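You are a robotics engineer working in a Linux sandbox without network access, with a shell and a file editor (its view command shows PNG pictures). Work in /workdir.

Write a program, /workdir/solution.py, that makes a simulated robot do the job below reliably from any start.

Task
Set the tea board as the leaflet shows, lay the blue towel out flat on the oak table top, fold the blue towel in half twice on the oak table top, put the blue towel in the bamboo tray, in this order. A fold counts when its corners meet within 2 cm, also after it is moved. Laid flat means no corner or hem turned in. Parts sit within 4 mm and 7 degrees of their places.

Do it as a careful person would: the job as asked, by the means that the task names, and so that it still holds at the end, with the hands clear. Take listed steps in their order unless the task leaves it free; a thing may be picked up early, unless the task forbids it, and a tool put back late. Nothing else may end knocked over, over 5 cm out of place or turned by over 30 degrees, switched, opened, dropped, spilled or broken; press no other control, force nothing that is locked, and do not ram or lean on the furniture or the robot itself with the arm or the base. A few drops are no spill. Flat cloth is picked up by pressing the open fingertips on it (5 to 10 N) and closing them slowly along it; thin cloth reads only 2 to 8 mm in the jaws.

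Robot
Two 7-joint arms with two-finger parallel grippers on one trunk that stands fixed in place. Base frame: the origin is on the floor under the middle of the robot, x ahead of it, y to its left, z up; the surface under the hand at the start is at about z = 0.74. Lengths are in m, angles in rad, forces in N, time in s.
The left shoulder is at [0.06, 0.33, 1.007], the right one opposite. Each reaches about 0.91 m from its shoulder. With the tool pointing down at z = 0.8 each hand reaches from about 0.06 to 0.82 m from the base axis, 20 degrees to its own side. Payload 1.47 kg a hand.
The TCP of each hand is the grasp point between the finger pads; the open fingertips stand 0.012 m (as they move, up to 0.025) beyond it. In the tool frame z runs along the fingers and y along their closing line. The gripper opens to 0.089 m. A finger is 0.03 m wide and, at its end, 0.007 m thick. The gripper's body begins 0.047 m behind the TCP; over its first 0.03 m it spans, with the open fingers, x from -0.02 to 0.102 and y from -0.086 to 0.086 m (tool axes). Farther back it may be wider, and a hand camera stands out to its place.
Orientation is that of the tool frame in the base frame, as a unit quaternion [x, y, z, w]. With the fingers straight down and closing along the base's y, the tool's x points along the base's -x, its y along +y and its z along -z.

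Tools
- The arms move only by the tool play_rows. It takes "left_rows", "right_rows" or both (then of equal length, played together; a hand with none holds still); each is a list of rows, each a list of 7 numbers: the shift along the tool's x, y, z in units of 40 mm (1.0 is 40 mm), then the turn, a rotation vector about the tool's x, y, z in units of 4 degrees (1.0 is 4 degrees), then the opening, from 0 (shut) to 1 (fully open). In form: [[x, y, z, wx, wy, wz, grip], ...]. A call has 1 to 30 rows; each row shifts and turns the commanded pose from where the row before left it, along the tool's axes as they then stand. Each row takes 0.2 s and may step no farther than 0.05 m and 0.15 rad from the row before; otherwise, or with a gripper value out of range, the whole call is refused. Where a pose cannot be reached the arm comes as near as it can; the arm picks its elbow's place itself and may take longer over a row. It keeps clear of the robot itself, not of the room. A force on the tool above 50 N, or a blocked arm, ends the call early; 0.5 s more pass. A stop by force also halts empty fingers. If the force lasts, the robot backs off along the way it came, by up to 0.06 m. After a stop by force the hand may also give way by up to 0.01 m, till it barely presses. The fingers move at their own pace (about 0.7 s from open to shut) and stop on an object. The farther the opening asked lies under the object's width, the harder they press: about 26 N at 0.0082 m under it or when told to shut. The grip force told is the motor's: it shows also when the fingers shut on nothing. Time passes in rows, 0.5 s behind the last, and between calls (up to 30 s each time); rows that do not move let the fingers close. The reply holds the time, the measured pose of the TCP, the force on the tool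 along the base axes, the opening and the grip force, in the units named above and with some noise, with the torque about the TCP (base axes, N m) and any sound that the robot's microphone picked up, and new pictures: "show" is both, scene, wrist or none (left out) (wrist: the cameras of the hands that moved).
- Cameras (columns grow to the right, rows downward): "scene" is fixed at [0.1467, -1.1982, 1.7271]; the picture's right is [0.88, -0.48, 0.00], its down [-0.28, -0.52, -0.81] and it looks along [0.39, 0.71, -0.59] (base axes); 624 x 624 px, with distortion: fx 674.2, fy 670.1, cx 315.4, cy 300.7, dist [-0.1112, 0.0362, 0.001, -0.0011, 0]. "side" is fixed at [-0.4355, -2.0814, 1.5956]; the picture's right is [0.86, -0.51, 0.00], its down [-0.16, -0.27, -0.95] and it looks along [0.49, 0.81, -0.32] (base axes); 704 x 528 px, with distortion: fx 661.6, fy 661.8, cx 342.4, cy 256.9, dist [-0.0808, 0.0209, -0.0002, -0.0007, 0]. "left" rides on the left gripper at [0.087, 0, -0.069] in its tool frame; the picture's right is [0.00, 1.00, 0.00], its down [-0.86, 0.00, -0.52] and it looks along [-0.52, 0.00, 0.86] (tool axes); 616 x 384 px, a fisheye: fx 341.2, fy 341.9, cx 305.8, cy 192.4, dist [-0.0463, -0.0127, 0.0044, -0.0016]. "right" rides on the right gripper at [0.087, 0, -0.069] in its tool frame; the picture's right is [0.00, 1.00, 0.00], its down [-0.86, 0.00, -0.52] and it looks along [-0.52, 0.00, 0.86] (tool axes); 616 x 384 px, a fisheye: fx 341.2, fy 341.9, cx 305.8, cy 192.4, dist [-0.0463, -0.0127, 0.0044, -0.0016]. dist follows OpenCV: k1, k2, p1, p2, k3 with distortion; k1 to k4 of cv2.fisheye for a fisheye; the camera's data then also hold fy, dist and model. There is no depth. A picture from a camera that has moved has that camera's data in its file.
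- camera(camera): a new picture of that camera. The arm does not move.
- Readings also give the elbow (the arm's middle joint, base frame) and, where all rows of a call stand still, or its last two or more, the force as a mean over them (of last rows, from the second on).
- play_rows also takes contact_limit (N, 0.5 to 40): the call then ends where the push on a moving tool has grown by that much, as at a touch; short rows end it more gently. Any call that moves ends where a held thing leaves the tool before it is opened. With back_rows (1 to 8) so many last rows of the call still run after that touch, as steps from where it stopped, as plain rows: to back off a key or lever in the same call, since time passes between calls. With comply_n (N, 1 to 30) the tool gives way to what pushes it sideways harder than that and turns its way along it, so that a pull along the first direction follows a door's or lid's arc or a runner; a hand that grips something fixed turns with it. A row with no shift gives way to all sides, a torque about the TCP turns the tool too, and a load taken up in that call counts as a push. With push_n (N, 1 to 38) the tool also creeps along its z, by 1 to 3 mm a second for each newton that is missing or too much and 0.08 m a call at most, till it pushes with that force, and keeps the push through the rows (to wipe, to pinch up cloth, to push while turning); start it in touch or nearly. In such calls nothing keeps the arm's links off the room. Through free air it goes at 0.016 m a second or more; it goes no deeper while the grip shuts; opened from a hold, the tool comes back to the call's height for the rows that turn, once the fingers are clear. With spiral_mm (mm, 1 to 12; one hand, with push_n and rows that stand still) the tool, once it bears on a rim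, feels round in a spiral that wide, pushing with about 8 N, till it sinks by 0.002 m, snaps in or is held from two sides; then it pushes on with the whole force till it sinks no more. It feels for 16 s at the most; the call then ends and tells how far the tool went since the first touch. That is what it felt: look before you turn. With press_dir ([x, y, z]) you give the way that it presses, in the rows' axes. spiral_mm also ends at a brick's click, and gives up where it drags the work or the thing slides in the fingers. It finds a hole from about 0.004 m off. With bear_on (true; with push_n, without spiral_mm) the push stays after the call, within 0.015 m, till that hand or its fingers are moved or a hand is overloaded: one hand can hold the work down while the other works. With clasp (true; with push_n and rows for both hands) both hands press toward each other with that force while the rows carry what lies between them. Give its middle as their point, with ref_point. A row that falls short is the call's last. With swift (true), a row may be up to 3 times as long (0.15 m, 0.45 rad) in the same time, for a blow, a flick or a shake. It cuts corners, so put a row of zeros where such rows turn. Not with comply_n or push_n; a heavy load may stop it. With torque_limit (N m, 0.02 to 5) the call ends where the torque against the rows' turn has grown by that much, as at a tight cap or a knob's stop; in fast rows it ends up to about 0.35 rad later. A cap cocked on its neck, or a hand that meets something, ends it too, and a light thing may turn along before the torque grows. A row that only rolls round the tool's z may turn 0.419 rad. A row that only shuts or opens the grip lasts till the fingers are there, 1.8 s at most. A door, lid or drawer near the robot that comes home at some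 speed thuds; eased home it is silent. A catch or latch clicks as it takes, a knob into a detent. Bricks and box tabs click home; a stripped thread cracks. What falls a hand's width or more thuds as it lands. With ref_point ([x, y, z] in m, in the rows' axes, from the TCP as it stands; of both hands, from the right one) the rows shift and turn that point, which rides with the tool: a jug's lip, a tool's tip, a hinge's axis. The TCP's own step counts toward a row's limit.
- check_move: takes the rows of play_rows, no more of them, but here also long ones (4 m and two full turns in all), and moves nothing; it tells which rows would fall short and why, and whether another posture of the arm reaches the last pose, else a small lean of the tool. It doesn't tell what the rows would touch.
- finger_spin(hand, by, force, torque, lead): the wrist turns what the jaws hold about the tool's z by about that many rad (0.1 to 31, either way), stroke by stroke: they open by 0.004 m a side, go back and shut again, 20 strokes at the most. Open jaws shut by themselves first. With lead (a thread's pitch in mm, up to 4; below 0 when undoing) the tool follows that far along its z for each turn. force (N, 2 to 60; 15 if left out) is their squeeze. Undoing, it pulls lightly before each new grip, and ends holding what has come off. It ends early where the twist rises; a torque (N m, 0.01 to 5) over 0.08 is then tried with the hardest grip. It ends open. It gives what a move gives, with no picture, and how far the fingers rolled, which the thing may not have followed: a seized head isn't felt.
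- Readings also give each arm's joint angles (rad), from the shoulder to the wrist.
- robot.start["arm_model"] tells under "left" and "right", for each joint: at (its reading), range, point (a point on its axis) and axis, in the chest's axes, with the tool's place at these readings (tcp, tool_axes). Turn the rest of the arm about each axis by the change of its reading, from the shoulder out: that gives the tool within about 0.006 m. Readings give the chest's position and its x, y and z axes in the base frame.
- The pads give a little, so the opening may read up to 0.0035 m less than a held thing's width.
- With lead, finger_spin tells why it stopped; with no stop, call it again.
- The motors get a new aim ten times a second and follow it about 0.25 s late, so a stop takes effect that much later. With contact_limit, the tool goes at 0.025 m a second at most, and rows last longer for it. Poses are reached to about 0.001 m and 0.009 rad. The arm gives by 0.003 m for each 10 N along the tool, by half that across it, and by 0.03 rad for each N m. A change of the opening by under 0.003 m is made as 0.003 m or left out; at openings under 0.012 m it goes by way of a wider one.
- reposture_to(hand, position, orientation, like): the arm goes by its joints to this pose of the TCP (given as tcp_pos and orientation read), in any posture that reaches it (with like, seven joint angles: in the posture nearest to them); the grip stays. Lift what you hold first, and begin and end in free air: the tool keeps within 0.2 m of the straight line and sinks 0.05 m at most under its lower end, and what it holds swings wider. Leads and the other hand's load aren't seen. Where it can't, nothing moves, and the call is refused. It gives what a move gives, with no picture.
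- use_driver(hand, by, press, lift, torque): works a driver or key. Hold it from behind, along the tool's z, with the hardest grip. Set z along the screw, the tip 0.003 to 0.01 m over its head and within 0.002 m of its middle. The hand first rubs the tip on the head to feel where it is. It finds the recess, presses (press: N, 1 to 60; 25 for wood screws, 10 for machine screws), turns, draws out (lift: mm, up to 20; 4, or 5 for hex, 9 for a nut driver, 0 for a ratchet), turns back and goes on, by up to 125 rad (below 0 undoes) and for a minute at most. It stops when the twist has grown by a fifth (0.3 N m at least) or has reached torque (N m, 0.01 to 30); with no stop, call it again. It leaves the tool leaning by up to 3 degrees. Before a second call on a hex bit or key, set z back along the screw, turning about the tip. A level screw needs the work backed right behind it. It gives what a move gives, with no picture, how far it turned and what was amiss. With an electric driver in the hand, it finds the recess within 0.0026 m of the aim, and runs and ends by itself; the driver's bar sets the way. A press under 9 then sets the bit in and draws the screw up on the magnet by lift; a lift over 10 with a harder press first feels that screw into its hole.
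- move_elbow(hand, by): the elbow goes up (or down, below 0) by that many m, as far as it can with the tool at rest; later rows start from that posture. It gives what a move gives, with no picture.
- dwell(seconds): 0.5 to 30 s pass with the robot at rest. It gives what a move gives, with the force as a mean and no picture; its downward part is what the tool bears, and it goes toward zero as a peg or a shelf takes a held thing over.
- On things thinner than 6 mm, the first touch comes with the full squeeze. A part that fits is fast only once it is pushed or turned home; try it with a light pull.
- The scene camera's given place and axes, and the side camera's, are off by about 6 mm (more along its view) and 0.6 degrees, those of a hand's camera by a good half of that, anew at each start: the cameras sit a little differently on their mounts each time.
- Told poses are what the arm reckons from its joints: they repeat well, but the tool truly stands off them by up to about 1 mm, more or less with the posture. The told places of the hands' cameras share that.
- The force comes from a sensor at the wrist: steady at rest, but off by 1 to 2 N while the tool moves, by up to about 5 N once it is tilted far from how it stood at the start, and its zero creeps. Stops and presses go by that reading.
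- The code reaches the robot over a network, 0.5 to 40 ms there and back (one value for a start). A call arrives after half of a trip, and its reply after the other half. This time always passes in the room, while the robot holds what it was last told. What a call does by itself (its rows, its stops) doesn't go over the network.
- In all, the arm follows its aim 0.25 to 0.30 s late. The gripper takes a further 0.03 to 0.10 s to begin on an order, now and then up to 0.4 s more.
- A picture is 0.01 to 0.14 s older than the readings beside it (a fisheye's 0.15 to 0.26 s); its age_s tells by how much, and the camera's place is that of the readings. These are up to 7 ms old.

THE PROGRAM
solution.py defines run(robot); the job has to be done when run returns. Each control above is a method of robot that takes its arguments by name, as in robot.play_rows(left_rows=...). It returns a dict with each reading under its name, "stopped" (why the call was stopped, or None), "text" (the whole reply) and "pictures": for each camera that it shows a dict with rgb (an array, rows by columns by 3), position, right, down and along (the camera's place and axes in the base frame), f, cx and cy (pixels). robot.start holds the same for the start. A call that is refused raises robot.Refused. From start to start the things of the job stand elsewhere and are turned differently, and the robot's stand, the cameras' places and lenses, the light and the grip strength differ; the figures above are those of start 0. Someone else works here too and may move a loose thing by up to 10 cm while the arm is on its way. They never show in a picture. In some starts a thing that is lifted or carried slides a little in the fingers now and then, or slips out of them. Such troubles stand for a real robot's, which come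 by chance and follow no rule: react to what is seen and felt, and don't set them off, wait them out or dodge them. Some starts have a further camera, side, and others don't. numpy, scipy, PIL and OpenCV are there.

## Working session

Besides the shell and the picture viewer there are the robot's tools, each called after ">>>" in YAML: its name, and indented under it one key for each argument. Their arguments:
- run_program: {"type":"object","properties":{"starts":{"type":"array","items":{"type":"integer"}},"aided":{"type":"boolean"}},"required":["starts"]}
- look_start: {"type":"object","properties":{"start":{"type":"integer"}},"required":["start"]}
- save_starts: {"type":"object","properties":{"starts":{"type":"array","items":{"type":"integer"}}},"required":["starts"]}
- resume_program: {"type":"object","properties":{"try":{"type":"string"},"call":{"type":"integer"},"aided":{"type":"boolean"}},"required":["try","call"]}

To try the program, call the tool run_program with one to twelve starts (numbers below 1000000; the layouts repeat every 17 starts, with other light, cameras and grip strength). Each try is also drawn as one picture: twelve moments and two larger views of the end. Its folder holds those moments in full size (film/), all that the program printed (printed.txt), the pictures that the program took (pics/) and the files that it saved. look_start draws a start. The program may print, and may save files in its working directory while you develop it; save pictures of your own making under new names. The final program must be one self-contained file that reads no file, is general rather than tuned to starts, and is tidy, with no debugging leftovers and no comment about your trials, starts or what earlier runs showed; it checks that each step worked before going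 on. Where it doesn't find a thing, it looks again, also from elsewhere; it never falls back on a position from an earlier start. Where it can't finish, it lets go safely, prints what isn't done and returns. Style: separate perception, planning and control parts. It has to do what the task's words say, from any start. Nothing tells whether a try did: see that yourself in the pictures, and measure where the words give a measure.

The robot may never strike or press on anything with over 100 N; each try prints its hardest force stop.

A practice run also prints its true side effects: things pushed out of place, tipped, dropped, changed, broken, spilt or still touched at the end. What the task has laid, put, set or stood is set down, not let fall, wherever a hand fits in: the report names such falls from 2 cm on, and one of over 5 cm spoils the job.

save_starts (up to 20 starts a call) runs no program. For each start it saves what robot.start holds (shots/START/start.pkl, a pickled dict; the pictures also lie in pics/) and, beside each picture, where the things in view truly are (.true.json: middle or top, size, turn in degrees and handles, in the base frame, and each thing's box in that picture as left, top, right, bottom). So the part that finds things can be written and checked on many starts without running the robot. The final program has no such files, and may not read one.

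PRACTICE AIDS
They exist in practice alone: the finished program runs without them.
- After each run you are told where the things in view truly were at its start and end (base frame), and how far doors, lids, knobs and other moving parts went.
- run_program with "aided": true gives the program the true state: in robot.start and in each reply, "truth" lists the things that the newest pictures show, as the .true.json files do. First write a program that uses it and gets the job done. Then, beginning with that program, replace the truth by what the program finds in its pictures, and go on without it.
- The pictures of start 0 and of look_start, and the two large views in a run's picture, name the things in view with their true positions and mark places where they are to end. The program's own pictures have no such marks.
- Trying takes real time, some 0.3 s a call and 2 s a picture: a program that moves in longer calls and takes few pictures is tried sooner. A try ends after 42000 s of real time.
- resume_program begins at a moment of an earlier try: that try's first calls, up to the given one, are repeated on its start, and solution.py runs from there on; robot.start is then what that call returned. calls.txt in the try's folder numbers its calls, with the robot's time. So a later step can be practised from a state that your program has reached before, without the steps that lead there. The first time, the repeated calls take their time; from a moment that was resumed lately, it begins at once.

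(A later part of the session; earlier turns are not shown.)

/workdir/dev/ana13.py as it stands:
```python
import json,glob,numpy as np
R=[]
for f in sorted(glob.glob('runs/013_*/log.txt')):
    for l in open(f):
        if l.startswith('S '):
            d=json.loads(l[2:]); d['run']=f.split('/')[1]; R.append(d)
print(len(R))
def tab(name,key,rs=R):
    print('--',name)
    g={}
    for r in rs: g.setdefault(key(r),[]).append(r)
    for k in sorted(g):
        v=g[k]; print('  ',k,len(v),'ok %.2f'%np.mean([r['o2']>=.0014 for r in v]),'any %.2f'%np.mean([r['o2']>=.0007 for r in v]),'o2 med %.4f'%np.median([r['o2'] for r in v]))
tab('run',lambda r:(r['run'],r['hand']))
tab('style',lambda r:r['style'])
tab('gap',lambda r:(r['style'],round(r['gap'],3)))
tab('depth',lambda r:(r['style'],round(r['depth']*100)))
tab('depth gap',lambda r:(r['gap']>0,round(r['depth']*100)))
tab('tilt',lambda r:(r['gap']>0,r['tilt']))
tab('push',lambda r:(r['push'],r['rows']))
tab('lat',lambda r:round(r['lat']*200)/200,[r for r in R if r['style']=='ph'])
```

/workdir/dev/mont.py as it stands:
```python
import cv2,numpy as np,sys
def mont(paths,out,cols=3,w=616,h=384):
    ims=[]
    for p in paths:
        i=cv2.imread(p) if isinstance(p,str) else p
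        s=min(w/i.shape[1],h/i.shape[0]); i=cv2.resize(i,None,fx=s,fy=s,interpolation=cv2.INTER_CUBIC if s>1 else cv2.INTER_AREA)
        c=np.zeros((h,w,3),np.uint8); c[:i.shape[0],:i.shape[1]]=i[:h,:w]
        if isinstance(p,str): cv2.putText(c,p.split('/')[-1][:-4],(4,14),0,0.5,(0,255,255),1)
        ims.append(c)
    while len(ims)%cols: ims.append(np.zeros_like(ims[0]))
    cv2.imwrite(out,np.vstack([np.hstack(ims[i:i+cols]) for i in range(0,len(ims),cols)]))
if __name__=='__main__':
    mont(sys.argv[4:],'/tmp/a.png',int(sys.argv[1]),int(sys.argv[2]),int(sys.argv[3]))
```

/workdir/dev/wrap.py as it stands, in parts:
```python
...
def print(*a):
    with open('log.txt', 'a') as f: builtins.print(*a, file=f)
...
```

```bash
cd /workdir; cat parts/50_control.py parts/60_station.py dev/wrap.py dev/lib.py
```

```text
# ---------------------------------------------------------------- control

class Arms:
    """Turns poses into rows, and keeps the newest readings."""

    ROW_TIME = 0.2
    ROW_TURN = 0.145

    def __init__(self, robot):
        self.robot = robot
        self.reading = robot.start
        self.yaw = {"left": 0.0, "right": 0.0}
        self.grip = {hand: min(1.0, self.opening(hand) / MAX_OPENING) for hand in self.yaw}

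    def pose(self, hand):
        axes = Rotation.from_quat(self.reading[hand + "_orientation"]).as_matrix()
        return Pose.from_axes(self.reading[hand + "_tcp_pos"], axes, self.yaw[hand])

    def opening(self, hand):
        return self.reading[hand + "_opening"]

    def force(self, hand):
        return np.array(self.reading[hand + "_force"])

    def move(self, paths, speed=0.22, openings=None, rest=0, **options):
        """Takes the hands through their waypoints together; True if nothing stopped them."""
        tracks = {hand: [self.pose(hand)] for hand in paths}
        for goals in zip(*paths.values()):
            legs = [(tracks[hand][-1], goal) for hand, goal in zip(paths, goals)]
            count = max(self._rows_needed(a, b, speed) for a, b in legs)
            for hand, (a, b) in zip(paths, legs):
                tracks[hand] += [a.toward(b, (i + 1) / count) for i in range(count)]
        for hand, width in (openings or {}).items():
            self.grip[hand] = float(np.clip(width / MAX_OPENING, 0, 1))
        tracks = {hand: track + track[-1:] * rest for hand, track in tracks.items()}
        grips = {hand: [self.grip[hand]] * (len(track) - 1) for hand, track in tracks.items()}
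        return self.play(tracks, grips, **options)

    def go(self, hand, *waypoints, opening=None, **options):
        openings = None if opening is None else {hand: opening}
        return self.move({hand: waypoints}, openings=openings, **options)

    def jaws(self, openings, rows=1, before=0, after=0, **options):
        """Changes the openings evenly over some rows, with the hands at rest."""
        tracks, grips = {}, {}
        for hand, width in openings.items():
            first, last = self.grip[hand], float(np.clip(width / MAX_OPENING, 0, 1))
            grips[hand] = [first] * before + list(np.linspace(first, last, rows + 1)[1:]) + [last] * after
            tracks[hand] = [self.pose(hand)] * (len(grips[hand]) + 1)
            self.grip[hand] = last
        return self.play(tracks, grips, **options)

    def play(self, tracks, grips, **options):
        """Plays tracks of poses. Where an arm falls short, it tries again with its elbow raised."""
        done, total, setbacks = 0, len(next(iter(grips.values()))), 0
        while done < total:
            end = min(done + 30, total)
            rows = {hand + "_rows": [self._row(a, b, grip) for a, b, grip in
                                     zip(track[done:end], track[done + 1:], grips[hand][done:])]
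                    for hand, track in tracks.items()}
            self.reading = self.robot.play_rows(**rows, **options)
            reached = {hand: self._follow(hand, track, done, end) for hand, track in tracks.items()}
            if self.reading["stopped"]:
                return False
            short = [hand for hand in tracks if hand + " hand out of reach" in self.reading["text"]]
            if short:
                setbacks += 1
                if setbacks > 2:
                    return False
                for hand in short:
                    self.raise_elbow(hand, 0.0)
                end = min(min(reached.values()), total - 1)
                if not self._rejoin({hand: track[end] for hand, track in tracks.items()}):
                    return False
            done = end
        return True

    def raise_elbow(self, hand, leeway=0.13):
        """Turning the hand makes the elbow drift sideways and down; this brings it back."""
        pose = self.pose(hand)
        wrist = pose.p - 0.247 * pose.axes[:, 2] - SHOULDER[hand]
        elbow = np.array(self.reading[hand + "_elbow"]) - SHOULDER[hand]
        if abs(elbow[:2] @ left_of(unit(wrist[:2]))) > leeway:
            self.reading = self.robot.move_elbow(hand=hand, by=0.25)

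    def wound_up(self, hand):
        return max(abs(angle) for angle in self.reading[hand + "_joint angles"][0:5:2]) > 2.2

    def reposture(self, hand, pose):
        """Goes to a pose in free air by the joints, into an easy posture."""
        try:
            self.reading = self.robot.reposture_to(
                hand=hand, position=pose.p.tolist(), orientation=Rotation.from_matrix(pose.axes).as_quat().tolist(),
                like=easy_posture(hand, pose))
        except self.robot.Refused:
            return False
        self.yaw[hand] = pose.yaw
        return True

    def _follow(self, hand, track, first, last):
        """The index of the pose that the hand has come to; it also tells the yaw's whole turns."""
        here = self.pose(hand)
        index = min(range(last, first - 1, -1),
                    key=lambda i: norm(track[i].p - here.p) + 0.1 * abs(wrap(track[i].yaw - here.yaw)))
        self.yaw[hand] = track[index].yaw
        return index

    def _rejoin(self, poses):
        rows = {}
        for hand, goal in poses.items():
            steps = [self.pose(hand).toward(goal, t) for t in np.linspace(0, 1, 5)]
            rows[hand + "_rows"] = [self._row(a, b, self.grip[hand]) for a, b in zip(steps, steps[1:])]
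        self.reading = self.robot.play_rows(**rows)
        return not self.reading["stopped"] and "out of reach" not in self.reading["text"]

    def _rows_needed(self, a, b, speed):
        turn = abs(b.yaw - a.yaw) + norm(b.lean - a.lean)
        return max(1, math.ceil(norm(b.p - a.p) / (speed * self.ROW_TIME) - 0.02), math.ceil(turn / self.ROW_TURN))

    @staticmethod
    def _row(a, b, grip):
        shift = a.axes.T @ (b.p - a.p) / 0.04
        turn = Rotation.from_matrix(a.axes.T @ b.axes).as_rotvec() / math.radians(4)
        return [float(v) for v in (*shift, *turn, grip)]


# ---------------------------------------------------------------- the robot at its table

class Unfinished(Exception):
    """A step that could not be done."""


class Station:
    """The arms, their cameras and what is known of the table."""

    TRAVEL = 0.2            # height over the table at which an empty hand is above everything

    def __init__(self, robot):
        self.robot = robot
        self.arms = Arms(robot)
        self.mounts = {"left": np.zeros(6), "right": np.zeros(6)}
        self.z = 0.74
        self.table = TableMap()

    def view(self, hand):
        picture = self.robot.camera(camera=hand)["pictures"][hand]
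        return View(picture, self.arms.pose(hand), self.arms.opening(hand), self.mounts[hand])

    def travel(self, hand, pose, opening=None, rest=0, ceiling=None):
        """Moves an empty hand to a pose, by way of a height that clears the things on the table."""
        for _ in range(2):
            here, level = self.arms.pose(hand), self.z + (ceiling or self.TRAVEL)
            far = norm(pose.p[:2] - here.p[:2]) > 0.02 or abs(pose.yaw - here.yaw) > 0.2
            way = [stop.at_height(level) for stop in (here, pose) if far and stop.p[2] < level - 0.005]
            if self.arms.go(hand, *way, pose, opening=opening, rest=rest, speed=0.24):
                self.arms.raise_elbow(hand)
                return True
            self.unwind(hand)
        return False

    def unwind(self, hand):
        """Draws an empty hand back into free air and gives its arm an easy posture there."""
        here, home = self.arms.pose(hand), self.home(hand)
        self.arms.go(hand, here.at_height(max(here.p[2], home.p[2])))
        self.arms.go(hand, replace(self.arms.pose(hand), p=(here.p + home.p) / 2).at_height(home.p[2]))
        self.arms.reposture(hand, home)

    def home(self, hand):
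        place = np.array([0.36, SHOULDER[hand][1], self.z + 0.3])
        return Pose(place, allowed_yaw(hand, place, self.arms.pose(hand).yaw))

    def look_from(self, hand, pose, opening=None, ceiling=None):
        self.travel(hand, pose, opening, rest=2, ceiling=ceiling)
        return self.view(hand)

    def park(self, hand):
        self.travel(hand, self.home(hand))
        if self.arms.wound_up(hand):
            self.arms.reposture(hand, self.home(hand))


import os, time, json, pickle, glob as _glob, traceback, builtins
T0 = time.time()
START = int(os.getcwd().split('start')[-1].split('_')[0]) if 'start' in os.getcwd() else -1
np.set_printoptions(suppress=True, precision=4, linewidth=200)
def print(*a):
    with open('log.txt', 'a') as f: builtins.print(*a, file=f)
class Spy:
    def __init__(s, robot):
        s.r = robot; s.start = robot.start; s.Refused = robot.Refused; s.n = 0; s.last = robot.start; s.truth = robot.start.get('truth'); s.station = None; s.cloth = False
    def __getattr__(s, name):
        def call(**kw):
            s.n += 1
            r = getattr(s.r, name)(**kw)
            if r.get('truth'): s.truth = r['truth']
            who = [f.name for f in traceback.extract_stack()[:-1] if f.name not in ('call', 'play', 'move', 'go', '<module>', 'run', '<listcomp>')][-3:]
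            if name == 'camera':
                f = sorted(_glob.glob('pics/*.png'))[-1]
                h = kw['camera']
                json.dump({'opening': s.last.get(h + '_opening'), 'tcp': s.last.get(h + '_tcp_pos'), 'quat': s.last.get(h + '_orientation'), 'truth': r.get('truth'), 'who': who, 'call': s.n,
                           'mount': list(s.station.mounts[h]) if s.station and h in s.station.mounts else None, 'z': s.station.z if s.station else 0.74}, open(f[:-4] + '.meta', 'w'))
                with open('trace.txt', 'a') as o: o.write('%d camera %s %s\n' % (s.n, f, '/'.join(who)))
            elif 'time' in r:
                s.last = r
                line = '%d t=%.1f real=%.0f %s %s' % (s.n, r['time'], time.time() - T0, '/'.join(who), (r['stopped'] or '')[:110])
                for h in ('left', 'right'):
                    if h + '_rows' in kw or kw.get('hand') == h:
                        line += ' | %s %s F%s op%.4f ff%.0f q %s' % (h[0], r[h + '_tcp_pos'], r[h + '_force'], r[h + '_opening'], r[h + '_finger_force'], ' '.join('%.1f' % q for q in r[h + '_joint angles']))
                extra = [l for l in r['text'].split('\n') if not l.startswith(('left_', 'right_', 'chest', 'time', 'left joints', 'right joints', 'stopped'))]
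                if extra and name != 'move_elbow': line += ' !! ' + ' '.join(extra)[:200]
                t = s.towel()
                if t and s.cloth: line += '\n        towel %s open %.2f top %.3f' % (t['own_corners'], t['lies_open'], t['top_z'])
                with open('trace.txt', 'a') as o: o.write(line + '\n')
            return r
        return call
    def towel(s):
        for t in s.truth or []:
            if 'towel' in t['name']: return t
def tea_errors(truth):
    get = lambda n: [t for t in truth if t['name'] == n]
    if not get('tea board'): return 'no board'
    b = get('tea board')[0]; B = Board(at(b['centre'][:2], 0.74), math.radians(b['yaw'])); out = []
    for n in ('clay teapot', 'tea infuser', 'teapot lid'):
        for t in get(n): out.append('%s %.1f z%.3f t%s' % (n[-3:], 1000 * norm(np.array(t['centre'][:2]) - B.point(POT_SEAT)[:2]), t['foot_top_z'][0], t['tilt']) + (' yaw%d' % np.degrees(wrap(math.radians(t['yaw'] - b['yaw']))) if 'clay' in n else ''))
    for t in get('tea cup'): out.append('cup %.1f z%.3f t%s' % (1000 * min(norm(np.array(t['centre'][:2]) - B.point(s)[:2]) for s in CUP_SEATS), t['foot_top_z'][0], t['tilt']))
    return ' | '.join(out)
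import glob, json, pickle, sys
for f in sorted(glob.glob('/workdir/parts/*.py')): exec(compile(open(f).read(), f, 'exec'))
def pic_of(path):
    d = json.load(open(path + '.json')); d['rgb'] = cv2.imread(path + '.png')[..., ::-1].copy(); return d
def truth_of(s):
    out = {}
    for f in glob.glob(f'/workdir/shots/{s}/pics/*.true.json'):
        for t in json.load(open(f))['things']:
            l = out.setdefault(t['name'], [])
            if not any(o.get('centre') == t.get('centre') for o in l): l.append(t)
    return out
sys.path.insert(0, '/workdir/dev')
from mont import mont
NAMES = {'clay teapot': POT, 'tea infuser': INFUSER, 'teapot lid': LID, 'tea cup': CUP}
def load(path, mount=None):
    if path.endswith('.png'): path = path[:-4]
    m = json.load(open(path + '.meta'))
    pic = pic_of(path)
    if m.get('tcp'): pose = Pose.from_axes(m['tcp'], Rotation.from_quat(m['quat']).as_matrix(), 0)
    else:
        R = Rotation.from_matrix(np.array([pic[k] for k in ('right', 'down', 'along')]).T @ CAMERA_AXES).as_matrix()
        pose = Pose.from_axes(np.array(pic['position']) - R @ CAMERA_IN_TOOL, R, 0)
    v = View(pic, pose, m['opening'], np.array(m['mount'] if mount is None else mount)); v.meta = m; v.path = path
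    return v
def metas(run):
    for f in sorted(glob.glob(f'/workdir/runs/{run}/pics/*.meta')):
        yield f[:-5], json.load(open(f))
def crop(v, point, radius, marks=(), size=300, text=''):
    px = v.project(point); r = radius / norm(v.place - point) * 345; k = size / 2 / r
    x0, y0 = px[0] - r, px[1] - r
    im = cv2.warpAffine(v.rgb[..., ::-1].astype(np.uint8), np.array([[k, 0, -x0 * k], [0, k, -y0 * k]]), (size, size), flags=cv2.INTER_CUBIC)
    for pts, c in marks:
        for p in v.project(np.atleast_2d(pts)): cv2.circle(im, (int((p[0] - x0) * k + .5), int((p[1] - y0) * k + .5)), 1, c, -1)
    cv2.putText(im, text, (3, 13), 0, 0.42, (0, 255, 255), 1)
    return im
def true_things(m, name):
    return [t for t in m['truth'] if t['name'] == name]
def true_foot(t): return np.array(t['centre'][:2] + [t['foot_top_z'][0]])
```

```bash
cd /workdir; cat >> dev/ana13.py <<'E'
print()
for r in sorted(R,key=lambda r:(r['style'],r['gap']>0,r['depth'])):
    print(r['run'][9:],r['hand'][0],r['i'],r['style'],r['depth'],round(r['gap'],3),r['tilt'],r['lat'],r['push'],r['rows'],'lies',r['lies'],'cz',r['cz'],'z0',r['z0'],r['f0'],'z1',r['z1'],r['o1'],r['o2'],r['rel'],r['pic'][5:8])
E
python3 dev/ana13.py | tail -114
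```

```text
47 l 3 ad 0.046 -0.02 0.0 0.016 7 4 lies 0.47 cz 0.746 z0 3.2 1.7 z1 2.4 0.0024 0.0027 [-5.0, -26.0, 15.0] 100
13 r 1 ad 0.049 -0.02 0.0 0.024 5 7 lies 0.83 cz 0.743 z0 3.0 0.1 z1 2.4 0.0027 0.0024 [-4.0, -24.0, 21.0] 086
5 r 2 ad 0.053 -0.02 0.0 0.012 5 7 lies 0.48 cz 0.747 z0 4.4 0.1 z1 0.4 0.0 0.0 [-24.0, 14.0, 27.0] 087
47 l 3 ad 0.054 -0.02 0.0 0.019 7 7 lies 0.46 cz 0.753 z0 4.0 1.9 z1 2.8 0.0021 0.0024 [-12.0, -28.0, 21.0] 114
98 l 0 ad 0.054 -0.02 0.0 0.015 7 14 lies 0.85 cz 0.741 z0 3.7 1.6 z1 2.5 0.0 0.0 [-6.0, 24.0, 31.0] 125
5 l 3 ad 0.056 -0.02 0.0 0.017 5 7 lies 0.48 cz 0.742 z0 5.6 0.5 z1 3.0 0.0084 0.0 [-24.0, 23.0, 34.0] 117
64 l 3 ad 0.061 -0.02 0.0 0.009 7 14 lies 0.42 cz 0.741 z0 3.8 0.1 z1 0.1 0.0023 0.0023 [-1.0, -31.0, 30.0] 100
73 r 2 ad 0.061 -0.02 0.0 0.025 7 7 lies 0.48 cz 0.741 z0 3.5 0.0 z1 1.4 0.0019 0.0019 [-7.0, 3.0, 24.0] 118
39 r 1 ad 0.026 0.004 0.0 0.025 7 7 lies 0.72 cz 0.767 z0 2.6 0.4 z1 1.1 0.0027 0.0027 [-1.0, 0.0, -11.0] 084
73 l 3 ad 0.027 0.004 -0.04 0.011 7 4 lies 0.46 cz 0.745 z0 2.1 2.2 z1 0.9 0.0019 0.0026 [3.0, -0.0, -3.0] 072
98 l 0 ad 0.028 0.004 -0.04 0.01 7 7 lies 0.86 cz 0.741 z0 3.2 2.0 z1 1.7 0.0032 0.0029 [4.0, 9.0, 1.0] 154
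39 l 0 ad 0.032 0.004 0.0 0.019 7 7 lies 0.72 cz 0.741 z0 3.4 -0.1 z1 0.6 0.0015 0.0015 [1.0, -2.0, 12.0] 085
56 r 1 ad 0.033 0.004 -0.04 0.013 7 4 lies 0.78 cz 0.741 z0 2.7 0.1 z1 0.8 0.0029 0.0029 [3.0, 0.0, -1.0] 096
73 r 2 ad 0.033 0.004 0.03 0.011 7 4 lies 0.47 cz 0.744 z0 3.5 2.7 z1 1.8 0.0 0.0 [-1.0, -10.0, 32.0] 132
56 l 0 ad 0.034 0.004 0.03 0.024 5 7 lies 0.76 cz 0.741 z0 5.0 0.7 z1 1.1 0.0023 0.0023 [4.0, -1.0, 1.0] 156
56 r 1 ad 0.036 0.004 -0.04 0.011 7 4 lies 0.8 cz 0.741 z0 2.7 0.0 z1 0.7 0.0023 0.0023 [2.0, -0.0, -3.0] 110
73 l 3 ad 0.036 0.004 0.03 0.01 7 14 lies 0.49 cz 0.751 z0 2.9 0.2 z1 0.8 0.0029 0.0029 [0.0, 1.0, -11.0] 148
56 r 1 ad 0.038 0.004 0.0 0.014 10 7 lies 0.79 cz 0.745 z0 1.4 0.5 z1 0.1 0.0023 0.0023 [-6.0, -1.0, -4.0] 081
13 r 1 ad 0.039 0.004 0.03 0.015 10 7 lies 0.84 cz 0.761 z0 2.0 1.6 z1 1.7 0.0043 0.0035 [-14.0, 1.0, -26.0] 116
5 l 3 ad 0.042 0.004 0.03 0.009 7 14 lies 0.46 cz 0.741 z0 4.3 0.3 z1 0.8 0.0028 0.0028 [2.0, 1.0, 0.0] 073
13 r 1 ad 0.044 0.004 -0.04 0.015 7 4 lies 0.93 cz 0.748 z0 4.2 0.0 z1 1.5 0.0041 0.0043 [2.0, -0.0, -1.0] 057
30 r 2 ad 0.044 0.004 0.0 0.018 5 7 lies 0.83 cz 0.742 z0 7.0 0.3 z1 1.5 0.0023 0.0023 [3.0, 1.0, 0.0] 069
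73 l 3 ad 0.044 0.004 -0.04 0.02 7 7 lies 0.48 cz 0.758 z0 4.4 0.4 z1 1.3 0.0032 0.0035 [0.0, 1.0, -12.0] 119
90 l 0 ad 0.044 0.004 -0.04 0.013 5 7 lies 0.67 cz 0.743 z0 6.4 -0.5 z1 0.7 0.002 0.002 [11.0, -10.0, 18.0] 098
98 l 0 ad 0.049 0.004 -0.04 0.009 5 7 lies 0.88 cz 0.743 z0 7.6 0.1 z1 1.4 0.0 0.0 [-38.0, 13.0, 32.0] 099
90 l 0 ad 0.05 0.004 0.03 0.01 7 7 lies 0.69 cz 0.741 z0 6.0 -0.3 z1 0.9 0.0016 0.0016 [7.0, -14.0, 2.0] 055
22 l 0 ad 0.051 0.004 -0.04 0.022 7 14 lies 0.66 cz 0.741 z0 7.3 0.1 z1 1.0 0.002 0.002 [10.0, -10.0, 11.0] 083
90 r 1 ad 0.051 0.004 -0.04 0.017 7 7 lies 0.7 cz 0.741 z0 5.3 0.1 z1 1.2 0.004 0.004 [3.0, -1.0, 0.0] 083
39 r 1 ad 0.057 0.004 0.03 0.01 7 4 lies 0.74 cz 0.755 z0 6.6 0.2 z1 1.0 0.0045 0.0015 [-25.0, -0.0, -42.0] 069
13 l 0 ad 0.059 0.004 0.03 0.017 7 4 lies 0.93 cz 0.741 z0 7.1 -0.1 z1 1.6 0.0027 0.0027 [-1.0, -0.0, -1.0] 058
90 r 1 ad 0.059 0.004 0.03 0.01 7 4 lies 0.7 cz 0.741 z0 6.6 0.3 z1 1.9 0.0027 0.0027 [9.0, -8.0, 30.0] 110
90 r 1 ad 0.062 0.004 -0.04 0.017 7 14 lies 0.71 cz 0.741 z0 6.5 0.1 z1 1.9 0.0084 0.0024 [-8.0, 0.0, 4.0] 068
56 l 0 ad 0.063 0.004 0.03 0.02 7 14 lies 0.79 cz 0.741 z0 9.3 0.7 z1 1.0 0.0088 0.0088 [-4.0, -2.0, -2.0] 129
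30 r 2 ad 0.064 0.004 -0.04 0.012 5 7 lies 0.82 cz 0.7 z0 10.4 0.2 z1 1.3 0.0017 0.0 [-16.0, -14.0, 108.0] 114
98 r 1 ad 0.064 0.004 0.0 0.017 7 14 lies 0.9 cz 0.792 z0 8.8 0.1 z1 0.8 0.0036 0.0036 [6.0, 0.0, -46.0] 083
39 r 1 ad 0.065 0.004 0.03 0.019 7 4 lies 0.73 cz 0.751 z0 8.8 0.7 z1 0.9 0.0036 0.0036 [-0.0, 1.0, -13.0] 116
13 l 0 ad 0.066 0.004 0.03 0.008 7 4 lies 0.92 cz 0.747 z0 7.6 0.1 z1 1.5 0.0032 0.0032 [1.0, 1.0, -20.0] 042
64 l 3 ad 0.066 0.004 0.0 0.017 5 7 lies 0.44 cz 0.741 z0 19.4 6.1 z1 20.2 0.0 0.0 [-4.0, 6.0, 52.0] 086
90 r 1 ad 0.066 0.004 0.0 0.016 7 14 lies 0.74 cz 0.746 z0 9.5 0.1 z1 0.8 0.0072 0.008 [-6.0, 2.0, -20.0] 040
47 l 3 ph 0.036 -0.012 0.0 0.01 7 14 lies 0.45 cz 0.75 z0 4.2 1.7 z1 2.7 0.0 0.0 [-17.0, -28.0, 29.0] 086
22 r 1 ph 0.038 -0.012 0.0 0.011 7 14 lies 0.66 cz 0.771 z0 2.9 0.6 z1 1.2 0.0017 0.0 [-3.0, -1.0, 31.0] 082
30 r 2 ph 0.039 -0.012 0.0 0.011 7 7 lies 0.83 cz 0.718 z0 3.1 0.2 z1 0.9 0.0 0.0 [5.0, 3.0, 75.0] 099
13 l 0 ph 0.041 -0.012 0.0 0.017 7 7 lies 0.93 cz 0.741 z0 2.7 1.3 z1 2.0 0.0024 0.0016 [19.0, 23.0, 12.0] 073
22 r 1 ph 0.041 -0.012 0.0 0.019 7 14 lies 0.69 cz 0.742 z0 2.6 1.0 z1 1.5 0.0031 0.0041 [-13.0, 13.0, 9.0] 096
13 l 0 ph 0.043 -0.012 0.0 0.021 7 4 lies 0.83 cz 0.741 z0 2.9 0.3 z1 2.0 0.0027 0.0027 [16.0, 12.0, 3.0] 102
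90 l 0 ph 0.044 -0.012 0.0 0.009 7 7 lies 0.7 cz 0.745 z0 2.8 0.0 z1 0.5 0.0016 0.0016 [-9.0, -8.0, 22.0] 084
47 r 2 ph 0.047 -0.012 0.0 0.017 7 14 lies 0.45 cz 0.741 z0 3.2 0.5 z1 1.3 0.0024 0.0024 [-21.0, 7.0, 10.0] 085
64 r 2 ph 0.047 -0.012 0.0 0.018 7 14 lies 0.42 cz 0.751 z0 2.2 1.5 z1 1.5 0.0031 0.0035 [-18.0, 5.0, 14.0] 099
39 r 1 ph 0.05 -0.012 0.0 0.019 7 7 lies 0.72 cz 0.753 z0 3.6 0.4 z1 1.3 0.0024 0.0024 [-14.0, 26.0, -0.0] 099
13 l 0 ph 0.053 -0.012 0.0 0.009 10 7 lies 0.84 cz 0.741 z0 3.8 2.6 z1 3.4 0.0065 0.0 [22.0, -10.0, 29.0] 117
13 l 0 ph 0.055 -0.012 0.0 0.013 5 7 lies 0.83 cz 0.741 z0 4.3 0.0 z1 2.2 0.0024 0.0024 [16.0, 12.0, 8.0] 087
98 r 1 ph 0.055 -0.012 0.0 0.022 7 14 lies 0.85 cz 0.744 z0 4.0 0.2 z1 1.4 0.0036 0.0036 [17.0, 3.0, 14.0] 124
47 l 3 ph 0.058 -0.012 0.0 0.024 5 7 lies 0.42 cz 0.746 z0 6.5 0.3 z1 1.3 0.0 0.0 [28.0, 19.0, 24.0] 071
47 r 2 ph 0.058 -0.012 0.0 0.015 7 7 lies 0.46 cz 0.741 z0 3.7 0.2 z1 1.9 0.0075 0.0027 [-7.0, 2.0, 25.0] 113
39 l 0 ph 0.02 0.012 0.03 0.016 7 4 lies 0.73 cz 0.741 z0 2.5 0.0 z1 0.8 0.0009 0.0 [-34.0, 15.0, 31.0] 117
73 l 3 ph 0.021 0.012 0.03 0.015 7 4 lies 0.44 cz 0.755 z0 2.0 0.2 z1 1.0 0.0029 0.0029 [10.0, 1.0, -15.0] 104
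30 l 3 ph 0.022 0.012 0.0 0.015 7 7 lies 0.83 cz 0.741 z0 2.5 1.5 z1 2.3 0.0049 0.0023 [15.0, -1.0, 27.0] 100
56 r 1 ph 0.022 0.012 0.03 0.011 7 14 lies 0.79 cz 0.741 z0 2.3 -0.2 z1 0.3 0.0023 0.0023 [-21.0, -1.0, -6.0] 128
64 l 3 ph 0.022 0.012 -0.04 0.019 10 7 lies 0.44 cz 0.741 z0 19.9 10.8 z1 19.9 0.0 0.0 [-15.0, -5.0, 49.0] 072
22 l 0 ph 0.023 0.012 -0.04 0.023 7 14 lies 0.73 cz 0.741 z0 4.0 0.1 z1 1.3 0.0017 0.0 [-22.0, 32.0, 31.0] 068
73 r 2 ph 0.024 0.012 -0.04 0.02 7 4 lies 0.44 cz 0.741 z0 2.9 1.0 z1 0.7 0.0 0.0 [9.0, -18.0, 31.0] 103
98 l 0 ph 0.024 0.012 0.0 0.014 7 14 lies 0.9 cz 0.742 z0 2.8 0.3 z1 1.3 0.0016 0.0 [31.0, 21.0, 27.0] 084
22 l 0 ph 0.026 0.012 0.0 0.021 7 14 lies 0.69 cz 0.741 z0 3.9 0.4 z1 1.3 0.0024 0.0024 [19.0, -1.0, 0.0] 097
5 r 2 ph 0.027 0.012 0.0 0.022 7 7 lies 0.55 cz 0.741 z0 3.3 0.1 z1 0.6 0.0024 0.0024 [-23.0, -0.0, -1.0] 130
5 r 2 ph 0.028 0.012 -0.04 0.023 5 7 lies 0.48 cz 0.741 z0 6.4 0.3 z1 1.0 0.0024 0.0024 [-25.0, -1.0, -3.0] 116
5 l 3 ph 0.028 0.012 0.0 0.022 7 7 lies 0.55 cz 0.741 z0 3.1 2.0 z1 2.5 0.0052 0.002 [-6.0, -24.0, 33.0] 131
30 r 2 ph 0.029 0.012 0.0 0.023 7 7 lies 0.86 cz 0.728 z0 3.8 0.2 z1 1.3 0.0023 0.0023 [-35.0, 10.0, 2.0] 084
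56 l 0 ph 0.029 0.012 -0.04 0.02 7 7 lies 0.79 cz 0.741 z0 4.2 0.3 z1 1.3 0.0021 0.0021 [-35.0, -2.0, 17.0] 142
90 l 0 ph 0.03 0.012 -0.04 0.014 7 14 lies 0.71 cz 0.741 z0 4.5 0.0 z1 1.2 0.0027 0.0027 [7.0, -0.0, -9.0] 069
98 l 0 ph 0.03 0.012 0.0 0.024 7 7 lies 0.89 cz 0.755 z0 4.1 0.1 z1 1.3 0.0019 0.0019 [17.0, 0.0, -19.0] 068
98 r 1 ph 0.03 0.012 0.03 0.014 5 7 lies 0.86 cz 0.741 z0 4.9 0.0 z1 0.7 0.0024 0.0024 [28.0, 9.0, -11.0] 139
73 r 2 ph 0.031 0.012 0.0 0.025 7 4 lies 0.46 cz 0.741 z0 2.8 -0.1 z1 1.1 0.0029 0.0032 [-22.0, 1.0, 1.0] 071
30 l 3 ph 0.032 0.012 0.03 0.01 5 7 lies 0.82 cz 0.741 z0 6.6 0.2 z1 2.8 0.002 0.002 [-19.0, 11.0, 34.0] 115
73 l 3 ph 0.032 0.012 -0.04 0.01 7 4 lies 0.45 cz 0.75 z0 4.2 0.3 z1 2.2 0.0083 0.0032 [6.0, 0.0, -11.0] 086
13 r 1 ph 0.035 0.012 0.0 0.022 10 7 lies 0.83 cz 0.769 z0 2.0 0.8 z1 2.0 0.0108 0.0067 [22.0, -28.0, -4.0] 130
64 r 2 ph 0.036 0.012 0.03 0.02 5 7 lies 0.44 cz 0.742 z0 4.6 -0.2 z1 1.5 0.0101 0.0101 [-19.0, 4.0, -3.0] 085
73 r 2 ph 0.036 0.012 -0.04 0.011 7 14 lies 0.49 cz 0.741 z0 4.2 0.3 z1 2.0 0.0026 0.0026 [10.0, -20.0, 27.0] 147
30 l 3 ph 0.038 0.012 0.03 0.018 7 7 lies 0.86 cz 0.741 z0 4.3 -0.1 z1 2.5 0.0067 0.0023 [20.0, 8.0, 31.0] 085
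64 r 2 ph 0.038 0.012 0.03 0.022 7 4 lies 0.45 cz 0.741 z0 4.6 0.0 z1 1.2 0.0027 0.0027 [19.0, -0.0, 0.0] 113
13 l 0 ph 0.039 0.012 -0.04 0.014 10 7 lies 0.83 cz 0.741 z0 3.7 3.0 z1 2.7 0.01 0.01 [7.0, -2.0, 5.0] 131
56 l 0 ph 0.04 0.012 -0.04 0.014 7 4 lies 0.8 cz 0.741 z0 5.4 0.2 z1 2.5 0.0023 0.0029 [-22.0, 0.0, 2.0] 111
64 r 2 ph 0.04 0.012 0.0 0.013 10 7 lies 0.44 cz 0.741 z0 2.0 0.6 z1 1.4 0.0066 0.0023 [-11.0, 1.0, -0.0] 071
56 l 0 ph 0.041 0.012 0.0 0.009 10 7 lies 0.78 cz 0.741 z0 2.9 0.2 z1 1.3 0.0083 0.0 [8.0, -17.0, 31.0] 068
98 r 1 ph 0.042 0.012 0.03 0.008 7 7 lies 0.89 cz 0.777 z0 5.2 0.2 z1 0.7 0.0024 0.0019 [11.0, -0.0, -43.0] 067
56 l 0 ph 0.043 0.012 0.03 0.017 7 4 lies 0.78 cz 0.741 z0 5.7 0.4 z1 0.8 0.0023 0.0023 [21.0, -1.0, -0.0] 097
56 l 0 ph 0.044 0.012 0.03 0.017 7 7 lies 0.77 cz 0.741 z0 6.2 -0.2 z1 1.1 0.0023 0.0023 [-17.0, -0.0, -1.0] 041
56 l 0 ph 0.044 0.012 0.03 0.017 7 4 lies 0.78 cz 0.741 z0 5.6 0.1 z1 1.1 0.0044 0.0023 [-16.0, -0.0, -1.0] 055
13 r 1 ph 0.045 0.012 0.0 0.018 7 4 lies 0.83 cz 0.75 z0 7.0 0.0 z1 2.0 0.0035 0.0035 [4.0, 0.0, -12.0] 101
98 l 0 ph 0.045 0.012 0.0 0.008 5 7 lies 0.86 cz 0.741 z0 8.7 0.6 z1 2.7 0.0115 0.0115 [3.0, -3.0, 2.0] 140
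5 r 2 ph 0.046 0.012 0.03 0.017 7 7 lies 0.49 cz 0.744 z0 5.2 0.1 z1 0.6 0.0024 0.0024 [-15.0, -1.0, -1.0] 101
39 l 0 ph 0.047 0.012 0.03 0.015 7 7 lies 0.72 cz 0.741 z0 6.4 0.0 z1 0.7 0.0027 0.0027 [-16.0, 1.0, 0.0] 100
47 r 2 ph 0.048 0.012 0.0 0.017 7 4 lies 0.47 cz 0.741 z0 5.8 0.1 z1 1.4 0.0045 0.0024 [-15.0, 4.0, 13.0] 099
73 r 2 ph 0.049 0.012 0.0 0.011 7 4 lies 0.45 cz 0.741 z0 6.3 0.1 z1 1.2 0.0026 0.0026 [-11.0, 0.0, -1.0] 085
90 l 0 ph 0.049 0.012 0.0 0.016 7 4 lies 0.7 cz 0.743 z0 6.6 -0.1 z1 0.8 0.0024 0.0024 [12.0, -9.0, 8.0] 111
47 r 2 ph 0.05 0.012 0.03 0.01 5 7 lies 0.42 cz 0.741 z0 8.8 0.1 z1 1.0 0.0033 0.0033 [9.0, 0.0, 0.0] 070
22 r 1 ph 0.051 0.012 0.03 0.018 7 14 lies 0.73 cz 0.756 z0 7.5 0.3 z1 1.2 0.002 0.0017 [-25.0, 0.0, -42.0] 067
90 r 1 ph 0.051 0.012 -0.04 0.02 10 7 lies 0.65 cz 0.741 z0 4.3 0.2 z1 1.7 0.0036 0.0032 [17.0, 3.0, 29.0] 125
5 r 2 ph 0.052 0.012 0.03 0.013 7 14 lies 0.46 cz 0.742 z0 7.4 0.1 z1 1.0 0.0088 0.0068 [-11.0, 2.0, -1.0] 072
98 r 1 ph 0.052 0.012 0.03 0.016 7 7 lies 0.86 cz 0.746 z0 7.8 0.2 z1 3.0 0.004 0.0036 [22.0, 1.0, -13.0] 153
13 r 1 ph 0.054 0.012 -0.04 0.012 7 4 lies 0.92 cz 0.755 z0 6.9 -0.2 z1 1.3 0.0027 0.0027 [11.0, -0.0, -11.0] 041
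30 l 3 ph 0.054 0.012 0.0 0.01 5 7 lies 0.83 cz 0.744 z0 9.6 -0.3 z1 1.0 0.0035 0.0032 [-9.0, -1.0, -1.0] 070
5 l 3 ph 0.055 0.012 0.0 0.02 7 7 lies 0.49 cz 0.743 z0 7.7 0.1 z1 1.5 0.0036 0.0036 [19.0, 0.0, -6.0] 102
98 l 0 ph 0.055 0.012 0.03 0.016 7 7 lies 0.88 cz 0.741 z0 7.9 -0.1 z1 1.8 0.0036 0.0036 [5.0, 3.0, 2.0] 112
64 l 3 ph 0.056 0.012 -0.04 0.018 7 4 lies 0.45 cz 0.741 z0 18.2 8.5 z1 6.1 0.0 0.0 [-18.0, 10.0, 40.0] 114
98 r 1 ph 0.056 0.012 0.03 0.018 5 7 lies 0.88 cz 0.762 z0 9.0 0.0 z1 1.0 0.0032 0.0019 [32.0, -1.0, -27.0] 098
56 l 0 ph 0.058 0.012 0.0 0.018 10 7 lies 0.79 cz 0.741 z0 6.5 0.4 z1 1.1 0.0029 0.0039 [-19.0, -1.0, -0.0] 082
73 l 3 ph 0.058 0.012 0.0 0.013 7 4 lies 0.47 cz 0.753 z0 9.2 0.2 z1 1.1 0.0032 0.0032 [4.0, -0.0, -23.0] 133
90 l 0 ph 0.058 0.012 0.03 0.025 10 7 lies 0.65 cz 0.743 z0 6.5 -0.1 z1 0.2 0.0027 0.0032 [-30.0, -9.0, -14.0] 126
39 l 0 ph 0.059 0.012 0.0 0.013 7 4 lies 0.74 cz 0.741 z0 9.5 -0.2 z1 1.0 0.0024 0.0024 [8.0, -11.0, 10.0] 070
5 l 3 ph 0.059 0.012 -0.04 0.022 5 7 lies 0.48 cz 0.741 z0 10.9 0.1 z1 1.8 0.0076 0.0036 [23.0, 0.0, -4.0] 088
13 r 1 ph 0.06 0.012 0.0 0.018 7 7 lies 0.93 cz 0.742 z0 9.3 0.1 z1 1.3 0.0041 0.0041 [20.0, -0.0, -9.0] 072
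56 r 1 ph 0.06 0.012 -0.04 0.015 5 7 lies 0.76 cz 0.741 z0 11.1 0.0 z1 3.0 0.0031 0.0031 [8.0, 0.0, -8.0] 155
90 l 0 ph 0.06 0.012 0.0 0.01 7 14 lies 0.74 cz 0.741 z0 9.2 -0.4 z1 0.8 0.0072 0.0084 [-8.0, -2.0, 0.0] 041
```

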